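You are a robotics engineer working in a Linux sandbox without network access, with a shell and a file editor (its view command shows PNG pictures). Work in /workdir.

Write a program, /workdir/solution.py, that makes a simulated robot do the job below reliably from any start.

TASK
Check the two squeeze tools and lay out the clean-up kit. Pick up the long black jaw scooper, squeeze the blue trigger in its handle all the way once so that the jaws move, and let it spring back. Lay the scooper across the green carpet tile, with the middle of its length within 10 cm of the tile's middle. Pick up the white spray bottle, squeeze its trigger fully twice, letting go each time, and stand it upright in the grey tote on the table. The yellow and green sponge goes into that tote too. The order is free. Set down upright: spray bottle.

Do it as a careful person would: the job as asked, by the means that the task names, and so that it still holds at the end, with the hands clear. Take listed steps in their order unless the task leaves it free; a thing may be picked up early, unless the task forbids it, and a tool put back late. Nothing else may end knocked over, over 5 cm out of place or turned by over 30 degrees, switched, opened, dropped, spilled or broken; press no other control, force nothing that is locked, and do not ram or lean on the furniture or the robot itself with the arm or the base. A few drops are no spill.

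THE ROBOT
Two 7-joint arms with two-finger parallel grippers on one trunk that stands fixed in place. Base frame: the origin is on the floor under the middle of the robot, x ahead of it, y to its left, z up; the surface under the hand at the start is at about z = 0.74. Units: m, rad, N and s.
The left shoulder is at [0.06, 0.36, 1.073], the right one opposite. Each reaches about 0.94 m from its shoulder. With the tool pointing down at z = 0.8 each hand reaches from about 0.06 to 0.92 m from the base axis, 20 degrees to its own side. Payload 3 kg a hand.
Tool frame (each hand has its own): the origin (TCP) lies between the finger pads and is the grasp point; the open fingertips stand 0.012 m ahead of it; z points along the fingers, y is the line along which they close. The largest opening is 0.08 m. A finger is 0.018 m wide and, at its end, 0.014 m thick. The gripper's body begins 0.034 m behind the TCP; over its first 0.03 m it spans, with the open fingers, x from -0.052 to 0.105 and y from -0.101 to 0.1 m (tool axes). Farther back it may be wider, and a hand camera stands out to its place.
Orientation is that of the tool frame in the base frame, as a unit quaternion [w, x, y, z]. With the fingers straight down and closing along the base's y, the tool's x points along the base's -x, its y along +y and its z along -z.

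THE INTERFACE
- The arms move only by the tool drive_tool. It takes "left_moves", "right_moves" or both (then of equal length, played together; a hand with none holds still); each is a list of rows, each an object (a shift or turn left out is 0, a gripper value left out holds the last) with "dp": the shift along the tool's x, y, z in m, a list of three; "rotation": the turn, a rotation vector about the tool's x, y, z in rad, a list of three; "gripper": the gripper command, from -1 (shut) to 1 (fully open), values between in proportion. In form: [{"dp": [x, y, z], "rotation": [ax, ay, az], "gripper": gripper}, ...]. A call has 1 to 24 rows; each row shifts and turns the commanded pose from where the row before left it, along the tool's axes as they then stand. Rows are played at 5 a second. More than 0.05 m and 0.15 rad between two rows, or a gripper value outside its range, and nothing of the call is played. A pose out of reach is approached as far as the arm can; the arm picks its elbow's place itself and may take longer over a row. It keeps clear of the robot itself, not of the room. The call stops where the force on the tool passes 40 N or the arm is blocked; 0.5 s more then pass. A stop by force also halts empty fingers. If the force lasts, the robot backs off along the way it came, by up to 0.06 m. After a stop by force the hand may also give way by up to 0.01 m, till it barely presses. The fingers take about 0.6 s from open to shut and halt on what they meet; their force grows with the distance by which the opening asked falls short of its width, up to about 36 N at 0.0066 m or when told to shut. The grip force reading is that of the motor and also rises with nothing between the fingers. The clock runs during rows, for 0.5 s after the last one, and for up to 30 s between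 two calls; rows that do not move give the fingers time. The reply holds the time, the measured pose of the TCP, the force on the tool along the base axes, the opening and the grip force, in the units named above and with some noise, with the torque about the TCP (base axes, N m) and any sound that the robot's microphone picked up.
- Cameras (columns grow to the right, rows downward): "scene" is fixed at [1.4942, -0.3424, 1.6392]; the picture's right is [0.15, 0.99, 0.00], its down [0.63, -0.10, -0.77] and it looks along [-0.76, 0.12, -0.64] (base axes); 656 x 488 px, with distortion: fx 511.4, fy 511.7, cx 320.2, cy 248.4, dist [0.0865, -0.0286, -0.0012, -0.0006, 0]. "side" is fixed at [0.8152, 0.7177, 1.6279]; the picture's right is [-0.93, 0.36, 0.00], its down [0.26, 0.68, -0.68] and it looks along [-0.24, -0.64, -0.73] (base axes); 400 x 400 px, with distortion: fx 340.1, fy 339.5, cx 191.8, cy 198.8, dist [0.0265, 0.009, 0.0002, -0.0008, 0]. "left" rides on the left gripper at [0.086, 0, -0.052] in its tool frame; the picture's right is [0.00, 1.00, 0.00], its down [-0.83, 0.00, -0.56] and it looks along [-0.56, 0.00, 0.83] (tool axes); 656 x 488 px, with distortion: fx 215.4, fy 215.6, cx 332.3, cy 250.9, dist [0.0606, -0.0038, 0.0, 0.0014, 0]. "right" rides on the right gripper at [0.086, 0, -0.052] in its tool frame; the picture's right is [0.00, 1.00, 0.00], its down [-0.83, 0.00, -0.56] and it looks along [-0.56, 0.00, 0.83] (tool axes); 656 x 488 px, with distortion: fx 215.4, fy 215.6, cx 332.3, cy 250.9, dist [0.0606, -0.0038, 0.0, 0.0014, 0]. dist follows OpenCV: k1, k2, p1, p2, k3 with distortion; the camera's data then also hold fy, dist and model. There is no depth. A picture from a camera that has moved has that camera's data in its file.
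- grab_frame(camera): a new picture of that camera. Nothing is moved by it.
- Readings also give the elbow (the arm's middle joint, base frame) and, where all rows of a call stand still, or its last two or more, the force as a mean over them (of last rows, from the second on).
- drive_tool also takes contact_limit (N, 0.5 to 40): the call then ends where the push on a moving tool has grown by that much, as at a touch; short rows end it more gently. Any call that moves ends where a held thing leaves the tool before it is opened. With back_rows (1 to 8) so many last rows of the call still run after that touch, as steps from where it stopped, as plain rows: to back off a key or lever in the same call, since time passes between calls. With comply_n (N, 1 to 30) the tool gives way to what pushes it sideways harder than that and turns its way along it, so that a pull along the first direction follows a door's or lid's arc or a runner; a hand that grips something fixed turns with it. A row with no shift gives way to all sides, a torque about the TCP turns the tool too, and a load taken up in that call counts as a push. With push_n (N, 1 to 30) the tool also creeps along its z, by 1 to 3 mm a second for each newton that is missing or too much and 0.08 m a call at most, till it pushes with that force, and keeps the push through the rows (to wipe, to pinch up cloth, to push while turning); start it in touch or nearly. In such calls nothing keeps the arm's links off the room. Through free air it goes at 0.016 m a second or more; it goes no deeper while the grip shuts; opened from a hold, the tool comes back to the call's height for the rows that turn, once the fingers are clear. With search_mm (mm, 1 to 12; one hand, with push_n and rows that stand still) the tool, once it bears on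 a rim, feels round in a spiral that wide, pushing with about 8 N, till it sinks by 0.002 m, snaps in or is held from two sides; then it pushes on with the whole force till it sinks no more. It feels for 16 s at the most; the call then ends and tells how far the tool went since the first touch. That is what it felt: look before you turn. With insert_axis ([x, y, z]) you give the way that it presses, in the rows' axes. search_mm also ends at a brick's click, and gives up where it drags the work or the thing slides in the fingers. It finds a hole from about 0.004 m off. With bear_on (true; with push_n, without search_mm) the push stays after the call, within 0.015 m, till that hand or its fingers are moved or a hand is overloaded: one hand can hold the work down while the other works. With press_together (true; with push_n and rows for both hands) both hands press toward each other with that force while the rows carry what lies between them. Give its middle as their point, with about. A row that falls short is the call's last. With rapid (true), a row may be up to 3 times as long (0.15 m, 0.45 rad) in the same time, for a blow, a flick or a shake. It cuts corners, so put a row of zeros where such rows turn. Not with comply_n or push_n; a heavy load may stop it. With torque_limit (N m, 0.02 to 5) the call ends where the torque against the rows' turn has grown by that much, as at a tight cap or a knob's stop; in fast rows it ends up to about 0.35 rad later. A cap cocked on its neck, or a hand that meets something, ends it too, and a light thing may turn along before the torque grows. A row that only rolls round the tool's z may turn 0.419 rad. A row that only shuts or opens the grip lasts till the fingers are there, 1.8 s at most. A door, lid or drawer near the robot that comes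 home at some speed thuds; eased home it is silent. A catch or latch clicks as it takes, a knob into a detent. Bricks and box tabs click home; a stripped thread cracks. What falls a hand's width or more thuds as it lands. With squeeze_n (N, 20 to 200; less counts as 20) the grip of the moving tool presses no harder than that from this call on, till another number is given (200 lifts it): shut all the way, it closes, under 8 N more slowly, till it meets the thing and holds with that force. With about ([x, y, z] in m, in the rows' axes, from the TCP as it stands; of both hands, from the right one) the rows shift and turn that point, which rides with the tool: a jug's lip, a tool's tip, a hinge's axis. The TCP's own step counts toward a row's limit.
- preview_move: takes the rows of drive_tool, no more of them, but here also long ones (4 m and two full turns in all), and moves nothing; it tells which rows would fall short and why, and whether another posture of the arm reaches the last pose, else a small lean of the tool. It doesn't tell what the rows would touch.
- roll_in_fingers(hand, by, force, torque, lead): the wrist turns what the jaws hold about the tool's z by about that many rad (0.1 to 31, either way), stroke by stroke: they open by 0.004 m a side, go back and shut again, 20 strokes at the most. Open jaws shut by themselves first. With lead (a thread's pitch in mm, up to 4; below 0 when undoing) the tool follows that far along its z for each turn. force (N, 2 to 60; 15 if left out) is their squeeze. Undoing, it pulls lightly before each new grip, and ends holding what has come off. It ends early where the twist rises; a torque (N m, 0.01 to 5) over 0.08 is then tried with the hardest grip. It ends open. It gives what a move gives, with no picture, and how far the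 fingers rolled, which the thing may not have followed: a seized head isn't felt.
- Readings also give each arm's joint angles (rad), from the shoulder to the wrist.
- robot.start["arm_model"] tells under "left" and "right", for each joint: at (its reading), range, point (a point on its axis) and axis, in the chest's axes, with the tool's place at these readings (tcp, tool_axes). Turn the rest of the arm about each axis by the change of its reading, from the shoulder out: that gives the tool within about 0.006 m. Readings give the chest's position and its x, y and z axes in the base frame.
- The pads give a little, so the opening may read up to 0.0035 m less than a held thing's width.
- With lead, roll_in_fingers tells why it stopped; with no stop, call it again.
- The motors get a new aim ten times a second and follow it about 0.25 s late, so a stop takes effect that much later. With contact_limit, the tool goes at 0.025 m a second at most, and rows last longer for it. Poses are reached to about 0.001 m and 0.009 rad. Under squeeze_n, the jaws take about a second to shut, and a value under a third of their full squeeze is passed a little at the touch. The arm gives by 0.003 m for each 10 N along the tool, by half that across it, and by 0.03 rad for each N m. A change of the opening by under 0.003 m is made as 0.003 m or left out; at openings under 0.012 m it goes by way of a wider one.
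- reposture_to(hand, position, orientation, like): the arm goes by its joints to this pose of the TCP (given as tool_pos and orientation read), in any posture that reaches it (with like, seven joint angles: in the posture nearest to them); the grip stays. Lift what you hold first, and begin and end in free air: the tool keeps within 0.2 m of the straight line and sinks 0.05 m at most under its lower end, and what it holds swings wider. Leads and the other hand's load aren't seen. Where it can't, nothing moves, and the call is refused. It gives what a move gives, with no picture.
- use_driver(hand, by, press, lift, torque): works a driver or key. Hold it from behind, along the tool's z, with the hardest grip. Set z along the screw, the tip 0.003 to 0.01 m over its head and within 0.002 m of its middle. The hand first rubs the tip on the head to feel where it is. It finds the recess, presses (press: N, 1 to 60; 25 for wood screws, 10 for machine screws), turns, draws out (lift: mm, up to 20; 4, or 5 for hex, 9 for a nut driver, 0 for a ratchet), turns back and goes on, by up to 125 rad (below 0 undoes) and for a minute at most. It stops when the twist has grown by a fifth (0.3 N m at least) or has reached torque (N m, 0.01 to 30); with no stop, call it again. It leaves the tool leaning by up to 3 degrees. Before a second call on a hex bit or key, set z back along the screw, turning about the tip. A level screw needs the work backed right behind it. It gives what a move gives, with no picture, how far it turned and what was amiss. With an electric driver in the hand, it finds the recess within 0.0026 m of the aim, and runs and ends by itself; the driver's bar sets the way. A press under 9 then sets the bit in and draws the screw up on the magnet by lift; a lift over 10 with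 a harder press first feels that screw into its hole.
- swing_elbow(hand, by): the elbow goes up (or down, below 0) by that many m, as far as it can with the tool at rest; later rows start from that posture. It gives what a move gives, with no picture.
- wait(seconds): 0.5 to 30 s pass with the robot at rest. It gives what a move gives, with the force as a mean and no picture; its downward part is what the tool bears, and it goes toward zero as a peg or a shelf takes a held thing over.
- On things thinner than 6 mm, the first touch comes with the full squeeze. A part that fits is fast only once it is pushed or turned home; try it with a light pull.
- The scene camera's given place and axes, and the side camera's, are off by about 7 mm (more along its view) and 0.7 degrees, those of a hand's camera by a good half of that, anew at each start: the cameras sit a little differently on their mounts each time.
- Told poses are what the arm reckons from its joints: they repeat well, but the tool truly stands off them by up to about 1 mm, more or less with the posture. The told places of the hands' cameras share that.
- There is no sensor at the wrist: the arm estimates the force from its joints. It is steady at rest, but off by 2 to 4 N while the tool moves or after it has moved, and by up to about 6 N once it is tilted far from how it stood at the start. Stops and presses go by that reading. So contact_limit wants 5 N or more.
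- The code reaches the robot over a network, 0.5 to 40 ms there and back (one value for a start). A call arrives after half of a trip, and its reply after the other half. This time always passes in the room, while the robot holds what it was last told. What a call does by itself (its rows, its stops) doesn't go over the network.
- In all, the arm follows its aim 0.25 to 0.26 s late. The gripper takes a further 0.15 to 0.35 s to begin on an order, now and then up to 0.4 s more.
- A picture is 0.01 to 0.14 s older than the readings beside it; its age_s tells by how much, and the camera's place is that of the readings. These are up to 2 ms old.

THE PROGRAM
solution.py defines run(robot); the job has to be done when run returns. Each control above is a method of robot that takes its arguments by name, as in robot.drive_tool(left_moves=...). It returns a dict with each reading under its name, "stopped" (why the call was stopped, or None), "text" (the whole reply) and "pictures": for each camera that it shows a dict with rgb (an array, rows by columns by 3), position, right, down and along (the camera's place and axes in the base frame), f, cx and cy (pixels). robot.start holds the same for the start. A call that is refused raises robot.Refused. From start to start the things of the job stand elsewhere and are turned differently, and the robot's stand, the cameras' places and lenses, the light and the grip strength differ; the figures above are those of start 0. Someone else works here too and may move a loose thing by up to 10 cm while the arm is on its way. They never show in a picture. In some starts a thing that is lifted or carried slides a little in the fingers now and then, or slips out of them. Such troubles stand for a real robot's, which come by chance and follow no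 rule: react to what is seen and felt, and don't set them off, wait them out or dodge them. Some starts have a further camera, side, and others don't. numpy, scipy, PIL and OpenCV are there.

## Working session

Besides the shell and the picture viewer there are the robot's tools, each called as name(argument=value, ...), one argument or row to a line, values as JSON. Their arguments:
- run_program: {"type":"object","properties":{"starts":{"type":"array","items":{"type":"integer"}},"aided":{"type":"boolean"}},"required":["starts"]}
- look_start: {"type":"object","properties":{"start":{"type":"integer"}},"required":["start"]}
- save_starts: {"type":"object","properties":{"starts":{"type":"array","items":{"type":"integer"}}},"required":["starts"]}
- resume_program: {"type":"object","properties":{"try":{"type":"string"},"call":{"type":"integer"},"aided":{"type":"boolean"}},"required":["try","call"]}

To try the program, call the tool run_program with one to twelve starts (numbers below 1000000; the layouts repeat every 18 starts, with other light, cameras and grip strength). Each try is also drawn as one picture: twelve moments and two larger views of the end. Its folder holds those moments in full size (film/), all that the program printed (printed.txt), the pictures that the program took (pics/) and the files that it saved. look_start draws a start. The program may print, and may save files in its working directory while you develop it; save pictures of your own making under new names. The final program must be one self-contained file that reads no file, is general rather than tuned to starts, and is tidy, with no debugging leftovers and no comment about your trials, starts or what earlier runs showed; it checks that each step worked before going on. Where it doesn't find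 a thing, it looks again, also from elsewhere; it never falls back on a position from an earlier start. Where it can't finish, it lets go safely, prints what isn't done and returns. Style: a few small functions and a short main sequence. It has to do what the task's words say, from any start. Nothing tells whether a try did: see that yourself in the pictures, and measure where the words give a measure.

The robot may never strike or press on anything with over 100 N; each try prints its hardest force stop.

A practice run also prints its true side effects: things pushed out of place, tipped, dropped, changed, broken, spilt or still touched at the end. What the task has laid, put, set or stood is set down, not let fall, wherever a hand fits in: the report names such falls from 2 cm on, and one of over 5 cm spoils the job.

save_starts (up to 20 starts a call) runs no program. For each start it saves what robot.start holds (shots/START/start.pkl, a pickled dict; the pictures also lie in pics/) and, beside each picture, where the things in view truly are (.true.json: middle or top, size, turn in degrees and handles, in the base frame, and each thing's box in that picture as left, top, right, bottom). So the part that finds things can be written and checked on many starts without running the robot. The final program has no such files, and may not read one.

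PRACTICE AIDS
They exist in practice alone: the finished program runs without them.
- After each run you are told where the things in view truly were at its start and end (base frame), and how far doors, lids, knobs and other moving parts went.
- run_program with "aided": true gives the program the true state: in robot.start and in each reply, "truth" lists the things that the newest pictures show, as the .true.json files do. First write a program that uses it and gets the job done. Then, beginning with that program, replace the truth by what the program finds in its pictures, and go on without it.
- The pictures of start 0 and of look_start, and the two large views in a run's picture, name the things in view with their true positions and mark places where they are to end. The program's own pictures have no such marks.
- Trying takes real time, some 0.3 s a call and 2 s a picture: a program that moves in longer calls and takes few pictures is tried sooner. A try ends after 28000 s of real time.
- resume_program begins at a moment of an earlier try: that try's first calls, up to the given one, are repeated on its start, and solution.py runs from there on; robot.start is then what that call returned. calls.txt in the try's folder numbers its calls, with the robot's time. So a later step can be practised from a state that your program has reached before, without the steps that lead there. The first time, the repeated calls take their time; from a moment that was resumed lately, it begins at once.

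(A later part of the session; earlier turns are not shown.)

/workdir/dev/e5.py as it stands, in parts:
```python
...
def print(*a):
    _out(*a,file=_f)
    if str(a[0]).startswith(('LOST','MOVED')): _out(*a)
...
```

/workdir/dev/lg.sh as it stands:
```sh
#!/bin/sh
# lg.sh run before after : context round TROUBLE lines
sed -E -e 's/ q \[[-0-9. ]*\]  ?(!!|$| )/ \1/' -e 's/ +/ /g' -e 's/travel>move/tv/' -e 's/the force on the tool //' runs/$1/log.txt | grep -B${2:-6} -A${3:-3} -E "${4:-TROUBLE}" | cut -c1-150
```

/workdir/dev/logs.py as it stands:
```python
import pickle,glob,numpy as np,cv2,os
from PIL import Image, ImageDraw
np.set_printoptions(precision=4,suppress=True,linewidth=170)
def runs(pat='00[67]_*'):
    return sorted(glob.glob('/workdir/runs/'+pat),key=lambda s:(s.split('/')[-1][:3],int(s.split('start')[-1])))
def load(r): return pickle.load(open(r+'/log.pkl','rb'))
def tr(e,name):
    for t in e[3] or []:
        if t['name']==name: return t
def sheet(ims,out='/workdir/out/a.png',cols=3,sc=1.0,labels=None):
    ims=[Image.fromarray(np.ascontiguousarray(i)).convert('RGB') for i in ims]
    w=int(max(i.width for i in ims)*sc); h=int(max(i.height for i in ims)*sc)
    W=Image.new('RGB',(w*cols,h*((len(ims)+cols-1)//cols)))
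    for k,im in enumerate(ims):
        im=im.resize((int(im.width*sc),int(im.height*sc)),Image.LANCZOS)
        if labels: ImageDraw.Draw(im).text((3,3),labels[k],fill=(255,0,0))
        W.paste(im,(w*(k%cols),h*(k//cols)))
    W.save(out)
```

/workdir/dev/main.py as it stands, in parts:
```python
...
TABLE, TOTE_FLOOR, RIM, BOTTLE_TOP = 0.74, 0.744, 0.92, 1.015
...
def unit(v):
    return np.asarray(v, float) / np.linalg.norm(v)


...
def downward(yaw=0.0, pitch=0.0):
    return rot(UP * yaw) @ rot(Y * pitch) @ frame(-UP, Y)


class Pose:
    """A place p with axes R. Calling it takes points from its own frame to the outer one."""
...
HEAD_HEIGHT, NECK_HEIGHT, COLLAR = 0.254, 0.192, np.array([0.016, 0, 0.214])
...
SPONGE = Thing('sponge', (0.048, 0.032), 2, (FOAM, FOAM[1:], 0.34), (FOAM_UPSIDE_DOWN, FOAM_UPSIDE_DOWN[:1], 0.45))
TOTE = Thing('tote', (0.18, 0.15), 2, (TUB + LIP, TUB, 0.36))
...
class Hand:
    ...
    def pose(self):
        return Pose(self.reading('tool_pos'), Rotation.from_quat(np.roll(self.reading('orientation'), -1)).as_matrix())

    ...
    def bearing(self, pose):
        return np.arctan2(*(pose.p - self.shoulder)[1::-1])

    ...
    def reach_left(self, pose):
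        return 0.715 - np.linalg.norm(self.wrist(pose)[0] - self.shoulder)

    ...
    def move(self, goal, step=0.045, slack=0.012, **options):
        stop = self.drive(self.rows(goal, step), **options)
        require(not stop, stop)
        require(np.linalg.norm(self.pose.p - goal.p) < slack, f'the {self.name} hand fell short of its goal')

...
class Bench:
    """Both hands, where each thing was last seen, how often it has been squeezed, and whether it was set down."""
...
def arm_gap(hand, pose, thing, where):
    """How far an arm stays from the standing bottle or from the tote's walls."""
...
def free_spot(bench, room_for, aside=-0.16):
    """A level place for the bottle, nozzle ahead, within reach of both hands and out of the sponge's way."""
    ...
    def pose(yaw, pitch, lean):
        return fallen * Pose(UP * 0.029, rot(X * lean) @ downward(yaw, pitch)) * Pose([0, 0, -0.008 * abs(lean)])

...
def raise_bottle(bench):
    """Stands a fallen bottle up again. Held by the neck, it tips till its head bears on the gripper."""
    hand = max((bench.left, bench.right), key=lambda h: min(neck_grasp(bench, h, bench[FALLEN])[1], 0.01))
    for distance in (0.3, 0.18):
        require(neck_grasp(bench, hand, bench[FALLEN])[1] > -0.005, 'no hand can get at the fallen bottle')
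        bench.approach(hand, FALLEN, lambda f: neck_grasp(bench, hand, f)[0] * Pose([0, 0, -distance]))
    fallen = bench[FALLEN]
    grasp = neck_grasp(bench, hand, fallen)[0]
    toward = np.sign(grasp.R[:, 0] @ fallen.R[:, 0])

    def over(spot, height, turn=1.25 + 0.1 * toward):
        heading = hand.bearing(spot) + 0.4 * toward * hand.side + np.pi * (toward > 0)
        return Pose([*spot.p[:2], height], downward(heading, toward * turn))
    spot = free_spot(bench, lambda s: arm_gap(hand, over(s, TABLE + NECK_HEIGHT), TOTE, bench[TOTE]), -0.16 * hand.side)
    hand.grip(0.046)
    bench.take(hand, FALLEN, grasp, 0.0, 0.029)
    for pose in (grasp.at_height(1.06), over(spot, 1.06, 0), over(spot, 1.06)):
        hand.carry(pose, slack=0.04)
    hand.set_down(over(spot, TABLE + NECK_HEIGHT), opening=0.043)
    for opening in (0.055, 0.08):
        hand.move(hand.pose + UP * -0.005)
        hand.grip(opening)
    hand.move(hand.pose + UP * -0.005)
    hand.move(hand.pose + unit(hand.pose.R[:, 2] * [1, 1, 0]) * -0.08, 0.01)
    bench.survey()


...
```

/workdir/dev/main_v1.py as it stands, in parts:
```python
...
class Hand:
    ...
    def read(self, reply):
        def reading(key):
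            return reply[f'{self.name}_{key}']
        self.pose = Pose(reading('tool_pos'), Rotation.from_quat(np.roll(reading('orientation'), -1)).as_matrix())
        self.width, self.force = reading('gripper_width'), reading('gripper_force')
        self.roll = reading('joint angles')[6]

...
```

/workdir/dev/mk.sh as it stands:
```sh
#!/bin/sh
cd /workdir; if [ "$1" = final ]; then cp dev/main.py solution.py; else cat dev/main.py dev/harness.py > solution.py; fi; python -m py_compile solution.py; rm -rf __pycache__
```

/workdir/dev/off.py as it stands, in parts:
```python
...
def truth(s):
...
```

```bash
cd /workdir; python - <<'E'
p='dev/main.py'; s=open(p).read()
def rep(a,b):
    global s
    assert s.count(a)==1,(s.count(a),a); s=s.replace(a,b)
rep("""        heading = hand.bearing(spot) + 0.4 * toward * hand.side + np.pi * (toward > 0)
        return Pose([*spot.p[:2], height], downward(heading, toward * turn))
    spot = free_spot(bench, lambda s: arm_gap(hand, over(s, TABLE + NECK_HEIGHT), TOTE, bench[TOTE]), -0.16 * hand.side)
""","""        heading = hand.bearing(spot) + hand.side * (np.pi + 0.4 if toward > 0 else -1.1)
        return Pose([*spot.p[:2], height], downward(heading, toward * turn))

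    def backed_off(pose):
        return pose + unit(pose.R[:, 2] * [1, 1, 0]) * -0.08

    def room_for(spot):
        release = over(spot, TABLE + NECK_HEIGHT - 0.015)
        return min(arm_gap(hand, pose, TOTE, bench[TOTE]) for pose in (release, backed_off(release)))
    spot = free_spot(bench, room_for, -0.16 * hand.side)
""")
rep("    hand.move(hand.pose + unit(hand.pose.R[:, 2] * [1, 1, 0]) * -0.08, 0.01)\n","    hand.move(backed_off(hand.pose), 0.01)\n")
open(p,'w').write(s)
E
cat > dev/t_spot.py <<'E'
from off import *
import types
for s in range(18):
    st=pickle.load(open(f'/workdir/shots/{s}/start.pkl','rb')); b=Bench(types.SimpleNamespace(start=st)); b.seen=truth(s); b.seen.pop(SPONGE); row=''
    for hand in (b.left,b.right):
      for toward in (1,-1):
        def over(spot, height, turn=1.25 + 0.1 * toward):
            heading = hand.bearing(spot) + hand.side * (np.pi + 0.4 if toward > 0 else -1.1)
            return Pose([*spot.p[:2], height], downward(heading, toward * turn))
        def backed_off(pose): return pose + unit(pose.R[:, 2] * [1, 1, 0]) * -0.08
        def room_for(spot):
            release = over(spot, TABLE + NECK_HEIGHT - 0.015)
            return min(arm_gap(hand, pose, TOTE, b[TOTE]) for pose in (release, backed_off(release)))
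        sp=free_spot(b,room_for,-0.16*hand.side); row+=' | %s%+d %.2f %.2f room %.3f reach %.2f'%(hand.name[0],toward,*sp.p[:2],room_for(sp),hand.reach_left(over(sp,.93)))
    print(s,row)
E
cd dev; python t_spot.py
```

```text
0  | l+1 0.42 -0.16 room 0.202 reach 0.29 | l-1 0.42 -0.16 room 0.041 reach 0.23 | r+1 0.42 0.16 room 0.190 reach 0.29 | r-1 0.42 0.16 room 0.035 reach 0.23
1  | l+1 0.42 -0.16 room 0.113 reach 0.29 | l-1 0.39 -0.18 room 0.014 reach 0.23 | r+1 0.42 0.16 room 0.105 reach 0.29 | r-1 0.39 0.02 room 0.033 reach 0.35
2  | l+1 0.42 -0.16 room 0.240 reach 0.29 | l-1 0.42 -0.16 room 0.079 reach 0.23 | r+1 0.42 0.16 room 0.223 reach 0.29 | r-1 0.42 0.16 room 0.072 reach 0.23
3  | l+1 0.42 -0.16 room 0.222 reach 0.29 | l-1 0.42 -0.16 room 0.075 reach 0.23 | r+1 0.42 0.16 room 0.198 reach 0.29 | r-1 0.42 0.16 room 0.041 reach 0.23
4  | l+1 0.42 -0.16 room 0.111 reach 0.29 | l-1 0.39 -0.24 room 0.017 reach 0.18 | r+1 0.42 0.16 room 0.123 reach 0.29 | r-1 0.39 -0.02 room 0.036 reach 0.38
5  | l+1 0.42 -0.18 room 0.036 reach 0.28 | l-1 0.42 -0.28 room 0.030 reach 0.13 | r+1 0.39 0.04 room 0.039 reach 0.40 | r-1 0.39 -0.02 room 0.011 reach 0.38
6  | l+1 0.42 -0.14 room 0.139 reach 0.31 | l-1 0.39 -0.14 room 0.034 reach 0.26 | r+1 0.42 0.16 room 0.119 reach 0.29 | r-1 0.39 0.08 room 0.035 reach 0.30
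7  | l+1 0.42 -0.16 room 0.218 reach 0.29 | l-1 0.42 -0.16 room 0.070 reach 0.23 | r+1 0.42 0.16 room 0.196 reach 0.29 | r-1 0.42 0.16 room 0.038 reach 0.23
8  | l+1 0.42 -0.12 room 0.126 reach 0.32 | l-1 0.39 -0.12 room 0.022 reach 0.27 | r+1 0.42 0.16 room 0.112 reach 0.29 | r-1 0.39 0.08 room 0.030 reach 0.30
9  | l+1 0.42 -0.16 room 0.125 reach 0.29 | l-1 0.39 -0.24 room 0.018 reach 0.18 | r+1 0.39 0.08 room 0.144 reach 0.37 | r-1 0.39 0.04 room 0.033 reach 0.33
10  | l+1 0.42 -0.16 room 0.130 reach 0.29 | l-1 0.39 -0.20 room 0.029 reach 0.21 | r+1 0.42 0.16 room 0.094 reach 0.29 | r-1 0.39 0.04 room 0.034 reach 0.33
11  | l+1 0.42 -0.22 room 0.214 reach 0.24 | l-1 0.42 -0.22 room 0.054 reach 0.18 | r+1 0.42 0.16 room 0.188 reach 0.29 | r-1 0.39 0.16 room 0.053 reach 0.24
12  | l+1 0.42 -0.16 room 0.098 reach 0.29 | l-1 0.39 -0.20 room 0.010 reach 0.21 | r+1 0.39 0.16 room 0.096 reach 0.31 | r-1 0.39 -0.02 room 0.037 reach 0.38
13  | l+1 0.42 -0.16 room 0.055 reach 0.29 | l-1 0.39 -0.18 room -0.003 reach 0.23 | r+1 0.39 -0.02 room 0.126 reach 0.44 | r-1 0.39 -0.02 room 0.001 reach 0.38
14  | l+1 0.42 -0.16 room 0.179 reach 0.29 | l-1 0.42 -0.16 room 0.037 reach 0.23 | r+1 0.42 0.16 room 0.173 reach 0.29 | r-1 0.39 0.16 room 0.036 reach 0.24
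15  | l+1 0.42 -0.16 room 0.142 reach 0.29 | l-1 0.39 -0.18 room 0.040 reach 0.23 | r+1 0.42 0.16 room 0.134 reach 0.29 | r-1 0.39 0.08 room 0.032 reach 0.30
16  | l+1 0.42 -0.16 room 0.110 reach 0.29 | l-1 0.39 -0.24 room 0.020 reach 0.18 | r+1 0.42 0.16 room 0.113 reach 0.29 | r-1 0.39 0.02 room 0.031 reach 0.35
17  | l+1 0.42 -0.16 room 0.108 reach 0.29 | l-1 0.39 -0.22 room 0.017 reach 0.19 | r+1 0.42 0.16 room 0.107 reach 0.29 | r-1 0.39 0.00 room 0.036 reach 0.36
```

```bash
cd /workdir; dev/mk.sh; for r in 016_start7 016_start1 016_start0 012_start0; do echo $r; grep -m1 -A3 -E 'INJECT|TROUBLE' runs/$r/log.txt | sed -E 's/ +/ /g' | cut -c1-110; done
```

```text
016_start7
 97.2 TROUBLE stopped in row 5 (left hand): the held thing left the tool; the commanded pose is now the measur
 99.7 #54 r survey>withdraw>withdraw>grip [ 0.432 -0.421 1.116] w0.0800 g0 F [0 0 1] q [ 0.3 -0.6 -0.6 2.4 0.3
 102.8 #55 r survey>withdraw>withdraw [ 0.419 -0.551 1.2 ] w0.0800 g0 F [ 0 -1 1] q [-0.1 -0.5 -0.3 2.2 -0.1 1
 103.5 #56 l survey>withdraw>withdraw [ 0.419 -0.16 1.039] w0.0000 g17 F [0 0 0] q [ 0.8 0.3 0.1 1.8 -0.1 1.1 
016_start1
 96.8 INJECT drop at 0.22
 98.7 #55 l do_bottle>carry [ 0.525 -0.069 1.204] w0.0399 g0 F [-1 0 1] q [ 0.4 0.3 0.4 1.4 -0.1 1.5 -2.4] thu
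 100.5 #56 l do_bottle>carry [ 0.525 -0.069 1.204] w0.0000 g34 F [-1 0 1] q [ 0.4 0.3 0.4 1.4 -0.1 1.5 -2.4] 
 100.5 TROUBLE injected drop
016_start0
 99.5 INJECT drop at 0.15
 101.4 #55 l do_bottle>carry [ 0.531 -0.066 1.207] w0.0399 g0 F [-1 0 -1] q [ 1.4 0.3 -0.8 1.4 0.2 1.5 0.6] th
 103.3 #56 l do_bottle>carry [ 0.532 -0.067 1.208] w0.0000 g28 F [-1 0 -1] q [ 1.4 0.3 -0.8 1.4 0.2 1.5 0.6] 
 103.3 TROUBLE injected drop
012_start0
 101.5 INJECT drop at 0.15
 103.4 #55 l do_bottle>carry [ 0.531 -0.067 1.208] w0.0399 g0 F [ 2 -1 1] q [ 1.4 0.3 -0.8 1.4 0.2 1.5 0.6] th
 105.1 #56 l do_bottle>carry [ 0.531 -0.067 1.208] w0.0000 g28 F [ 2 -1 1] q [ 1.4 0.3 -0.8 1.4 0.2 1.5 0.6] 
 105.1 TROUBLE injected drop
```

resume_program(
  try="017_start30",
  call=50,
)

```text
start 30: the program ran to its end; ended at 467 s after 188 calls; force stops 0; side effects: none; picture: runs/019_start30/film.png
truly, at the start (base frame, m): sponge middle [0.512, 0.462, 0.756]; grey tote middle [0.703, 0.151, 0.83], turned 176.0 degrees; jaw scooper middle [0.685, -0.393, 0.782], turned 2.0 degrees; scooper trigger middle [0.686, -0.414, 0.784], slid to -0.0 (shut 0.0, open 0.034); carpet tile middle [0.52, -0.4, 0.742], turned -90.0 degrees; spray bottle middle [0.46, -0.107, 0.875], turned 125.0 degrees; spray bottle trigger middle [0.481, -0.137, 0.965], turned to -0.0 degrees (shut 0.0, open 20.0); rack box top [0.703, 0.151, 0.744], turned 176.0 degrees
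truly, at the end (base frame, m): sponge middle [0.708, 0.107, 0.76]; grey tote middle [0.703, 0.151, 0.83], turned 176.0 degrees; jaw scooper middle [0.524, -0.362, 0.782], turned 0.0 degrees; scooper trigger middle [0.524, -0.383, 0.784], slid to -0.0 (shut 0.0, open 0.034); carpet tile middle [0.52, -0.4, 0.742], turned -90.0 degrees; spray bottle middle [0.644, 0.221, 0.879], turned 176.0 degrees; spray bottle trigger middle [0.68, 0.219, 0.969], turned to -0.0 degrees (shut 0.0, open 20.0); rack box top [0.703, 0.151, 0.744], turned 176.0 degrees; bottle cap middle [0.628, 0.73, 0.955], turned -82.0 degrees; front scooper jaw middle [0.523, -0.709, 0.864], turned to -0.0 degrees (shut 0.0, open 42.0); crumpled paper towel middle [0.458, 0.674, 0.787], its own corners [[0.404, 0.733, 0.741], [0.434, 0.608, 0.74], [0.551, 0.64, 0.766], [0.507, 0.743, 0.759]], 29% lying open
truly, parts that move: scooper trigger slides from 0 (shut) to 34 (open) mm: -0 at the start, -0 to 34 on the way, -0 at the end; spray bottle trigger turns from 0 (shut) to 20 (open) degrees: -0 at the start, -0 to 20 on the way, -0 at the end; kitchen scale tare button slides from 0 (shut) to 2 (open) mm: -0 at the start, -0 to -0 on the way, -0 at the end; front scooper jaw turns from 0 (shut) to 42 (open) degrees: -0 at the start, -0 to 42 on the way, -0 at the end; back scooper jaw turns from 0 (shut) to 42 (open) degrees: -0 at the start, -0 to 42 on the way, -0 at the end
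Trouble: stopped in row 5 (left hand): the held thing left the tool; the commanded pose is now the measured one
Done: the spray bottle does not lie on its side
Done: the sponge lies in the tote
Done: the spray bottle has been squeezed twice and stands in the tote
Done: the scooper has been squeezed once and lies across the tile
```

```bash
cd /workdir; grep -E 'raise_bottle>(carry|set_down|move|take>take>grip)|TROUBLE|!! the held' runs/019_start30/log.txt | sed -E 's/ +/ /g; s/work>//; s/the force on the tool //' | cut -c1-130;  dev/lg.sh 019_start30 5 0
```

```text
 174.3 #34 r raise_bottle>take>take>grip [0.433 0.07 0.773] w0.0302 g22 F [-1 0 0] q [ 0.3 0.7 0.6 2.1 -1.5 0.8 0.4] 
 177.2 #35 r raise_bottle>carry>move [0.433 0.071 1.06 ] w0.0302 g21 F [-2 1 -8] q [ 0.1 -0. 0.9 2.2 -0.7 0.8 -0.3] 
 178.9 #36 r raise_bottle>carry>move [ 0.39 -0.02 1.062] w0.0302 g21 F [-1 1 -9] q [ 0.2 -0.3 0.6 2.3 0.2 1. -1.2] 
 181.2 #37 r raise_bottle>carry>move [ 0.391 -0.02 1.059] w0.0302 g21 F [ 1 -1 -7] q [ 0.3 -0.2 0.1 2.5 1.3 1.2 -2.2] 
 185.6 #38 r raise_bottle>set_down>carry>move [ 0.389 -0.019 0.962] w0.0302 g21 F [-1 -1 -6] q [ 0.3 0. 0.1 2.5 1.5 1.2 -2.5] 
 187.8 #39 r raise_bottle>set_down [ 0.389 -0.02 0.934] w0.0302 g21 F [ 0 0 -4] q [ 0.3 0.1 0.1 2.5 1.5 1.1 -2.6] !! changed by as
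 188.8 #40 r raise_bottle>set_down [ 0.39 -0.02 0.934] w0.0302 g21 F [ 0 -1 -3] q [ 0.3 0.1 0.1 2.5 1.5 1.1 -2.6] !! changed by as
 190.9 #41 r raise_bottle>set_down>grip [ 0.39 -0.019 0.934] w0.0432 g0 F [0 0 2] q [ 0.3 0.1 0.1 2.5 1.5 1.1 -2.6] 
 191.6 #42 r raise_bottle>move [ 0.39 -0.02 0.928] w0.0432 g0 F [-1 -1 1] q [ 0.3 0.1 0.1 2.5 1.5 1.1 -2.6] 
 194.4 #44 r raise_bottle>move [ 0.389 -0.02 0.924] w0.0553 g0 F [ 0 -1 2] q [ 0.3 0.1 0.1 2.5 1.5 1.1 -2.6] 
 197.3 #46 r raise_bottle>move [ 0.39 -0.02 0.918] w0.0799 g0 F [-1 -1 0] q [ 0.3 0.2 0.1 2.5 1.5 1.1 -2.6] 
 199.6 #47 r raise_bottle>move [ 0.415 -0.095 0.919] w0.0799 g0 F [-2 0 1] q [ 0.2 0.1 0. 2.5 1.3 1.2 -2.6] 
 249.9 #70 l do_bottle>fetch_bottle>carry>move [ 0.383 -0.009 1.048] w0.0000 g16 F [-1 0 -1] q [ 0.6 -0.1 0.3 2.3 0. 1. -1.6] !! t
 249.9 TROUBLE stopped in row 5 (left hand): the held thing left the tool; the commanded pose is now the measured one
 240.2 find spray bottle [ 0.383 -0.009] -137 moved 0.004 margin 0.32 q 0.53 other 0.14
 244.2 #67 l work>do_bottle>fetch_bottle>take>take>move [ 0.383 -0.008 1.029] w0.0799 g0 F [-1 0 1] 
 246.1 #68 l work>do_bottle>fetch_bottle>take>take>move [ 0.382 -0.008 0.995] w0.0799 g0 F [-1 0 0] 
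 248.6 #69 l work>do_bottle>fetch_bottle>take>take>grip [ 0.383 -0.009 0.994] w0.0239 g21 F [-1 0 0] 
 249.9 #70 l work>do_bottle>fetch_bottle>carry>move [ 0.383 -0.009 1.048] w0.0000 g16 F [-1 0 -1] !! the held thing left the tool; the commanded pose 
 249.9 TROUBLE stopped in row 5 (left hand): the held thing left the tool; the commanded pose is now the measured one
```

resume_program(
  try="016_start7",
  call=54,
)

```text
start 7: the program ran to its end; ended at 458 s after 180 calls; force stops 0; side effects: none; picture: runs/020_start7/film.png
truly, at the start (base frame, m): sponge middle [0.33, 0.143, 0.756]; grey tote middle [0.83, 0.178, 0.83], turned -3.0 degrees; jaw scooper middle [0.585, -0.393, 0.782], turned 2.0 degrees; scooper trigger middle [0.586, -0.414, 0.784], slid to -0.0 (shut 0.0, open 0.034); carpet tile middle [0.42, -0.4, 0.742], turned -90.0 degrees; spray bottle middle [0.373, -0.006, 0.875], turned 72.0 degrees; spray bottle trigger middle [0.362, -0.041, 0.965], turned to -0.0 degrees (shut 0.0, open 20.0); rack box top [0.83, 0.178, 0.744], turned -3.0 degrees
truly, at the end (base frame, m): sponge middle [0.817, 0.165, 0.76]; grey tote middle [0.83, 0.178, 0.83], turned -3.0 degrees; jaw scooper middle [0.419, -0.354, 0.782], turned 0.0 degrees; scooper trigger middle [0.419, -0.374, 0.784], slid to -0.0 (shut 0.0, open 0.034); carpet tile middle [0.42, -0.4, 0.742], turned -90.0 degrees; spray bottle middle [0.715, 0.138, 0.879], turned -92.0 degrees; spray bottle trigger middle [0.717, 0.175, 0.969], turned to -0.0 degrees (shut 0.0, open 20.0); rack box top [0.83, 0.178, 0.744], turned -3.0 degrees; bottle cap middle [0.528, 0.73, 0.955], turned -82.0 degrees; front scooper jaw middle [0.42, -0.701, 0.864], turned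 to -0.0 degrees (shut 0.0, open 42.0); drink bottle middle [0.528, 0.73, 0.85], turned -82.0 degrees; crumpled paper towel middle [0.358, 0.674, 0.787], its own corners [[0.304, 0.733, 0.741], [0.334, 0.608, 0.74], [0.451, 0.64, 0.766], [0.407, 0.743, 0.759]], 29% lying open
truly, parts that move: scooper trigger slides from 0 (shut) to 34 (open) mm: -0 at the start, -0 to 34 on the way, -0 at the end; spray bottle trigger turns from 0 (shut) to 20 (open) degrees: -0 at the start, -0 to 20 on the way, -0 at the end; front scooper jaw turns from 0 (shut) to 42 (open) degrees: -0 at the start, -0 to 42 on the way, -0 at the end; back scooper jaw turns from 0 (shut) to 42 (open) degrees: -0 at the start, -0 to 42 on the way, -0 at the end
Done: the spray bottle does not lie on its side
Done: the sponge lies in the tote
Done: the spray bottle has been squeezed twice and stands in the tote
Done: the scooper has been squeezed once and lies across the tile
```

resume_program(
  try="016_start1",
  call=56,
)

```text
start 1: the program ran to its end; ended at 784 s after 410 calls; force stops 0; side effects: spray tipped; spray was dropped, not set down; spray bottle was let fall 26 cm into its place; picture: runs/021_start1/film.png
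truly, at the start (base frame, m): sponge middle [0.329, 0.117, 0.756]; grey tote middle [0.749, 0.112, 0.83], turned 168.0 degrees; jaw scooper middle [0.585, -0.393, 0.782], turned 2.0 degrees; scooper trigger middle [0.586, -0.414, 0.784], slid to -0.0 (shut 0.0, open 0.034); carpet tile middle [0.42, -0.4, 0.742], turned -90.0 degrees; spray bottle middle [0.464, -0.033, 0.875], turned -97.0 degrees; spray bottle trigger middle [0.469, 0.004, 0.965], turned to -0.0 degrees (shut 0.0, open 20.0); rack box top [0.749, 0.112, 0.744], turned 168.0 degrees
truly, at the end (base frame, m): sponge middle [0.331, 0.115, 0.76]; grey tote middle [0.749, 0.112, 0.83], turned 168.0 degrees; jaw scooper middle [0.412, -0.359, 0.782], turned 0.0 degrees; scooper trigger middle [0.413, -0.379, 0.784], slid to -0.0 (shut 0.0, open 0.034); carpet tile middle [0.42, -0.4, 0.742], turned -90.0 degrees; spray bottle middle [0.351, 0.104, 0.792], turned -135.0 degrees; spray bottle trigger middle [0.314, 0.192, 0.809], turned to -0.0 degrees (shut 0.0, open 20.0); rack box top [0.749, 0.112, 0.744], turned 168.0 degrees; bottle cap middle [0.528, 0.73, 0.955], turned -82.0 degrees; front scooper jaw middle [0.412, -0.706, 0.864], turned to -0.0 degrees (shut 0.0, open 42.0); drink bottle middle [0.528, 0.73, 0.85], turned -82.0 degrees; crumpled paper towel middle [0.358, 0.674, 0.787], its own corners [[0.304, 0.733, 0.741], [0.334, 0.608, 0.74], [0.451, 0.64, 0.766], [0.407, 0.743, 0.759]], 29% lying open
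truly, parts that move: scooper trigger slides from 0 (shut) to 34 (open) mm: -0 at the start, -0 to 34 on the way, -0 at the end; spray bottle trigger turns from 0 (shut) to 20 (open) degrees: -0 at the start, -0 to 20 on the way, -0 at the end; front scooper jaw turns from 0 (shut) to 42 (open) degrees: -0 at the start, -0 to 42 on the way, -0 at the end; back scooper jaw turns from 0 (shut) to 42 (open) degrees: -0 at the start, -0 to 42 on the way, -0 at the end
Trouble: the fallen bottle is not where it seemed to be
Trouble: the fallen bottle is not where it seemed to be
Trouble: the fallen bottle is not where it seemed to be
Trouble: the fallen bottle is not where it seemed to be
Trouble: the fallen bottle is not where it seemed to be
Trouble: the fallen bottle is not where it seemed to be
Trouble: the sponge is not to be seen
Trouble: the sponge is not to be seen
Trouble: the sponge is not to be seen
Trouble: the sponge is not to be seen
Trouble: the sponge is not to be seen
Trouble: the sponge is not to be seen
Trouble: the spray bottle is not to be seen
Trouble: the spray bottle is not to be seen
Trouble: the spray bottle is not to be seen
Trouble: the spray bottle is not to be seen
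Trouble: the spray bottle is not to be seen
Trouble: the spray bottle is not to be seen
NOT DONE: the spray bottle does not lie on its side
NOT DONE: the sponge lies in the tote
NOT DONE: the spray bottle has been squeezed twice and stands in the tote
Done: the scooper has been squeezed once and lies across the tile
```

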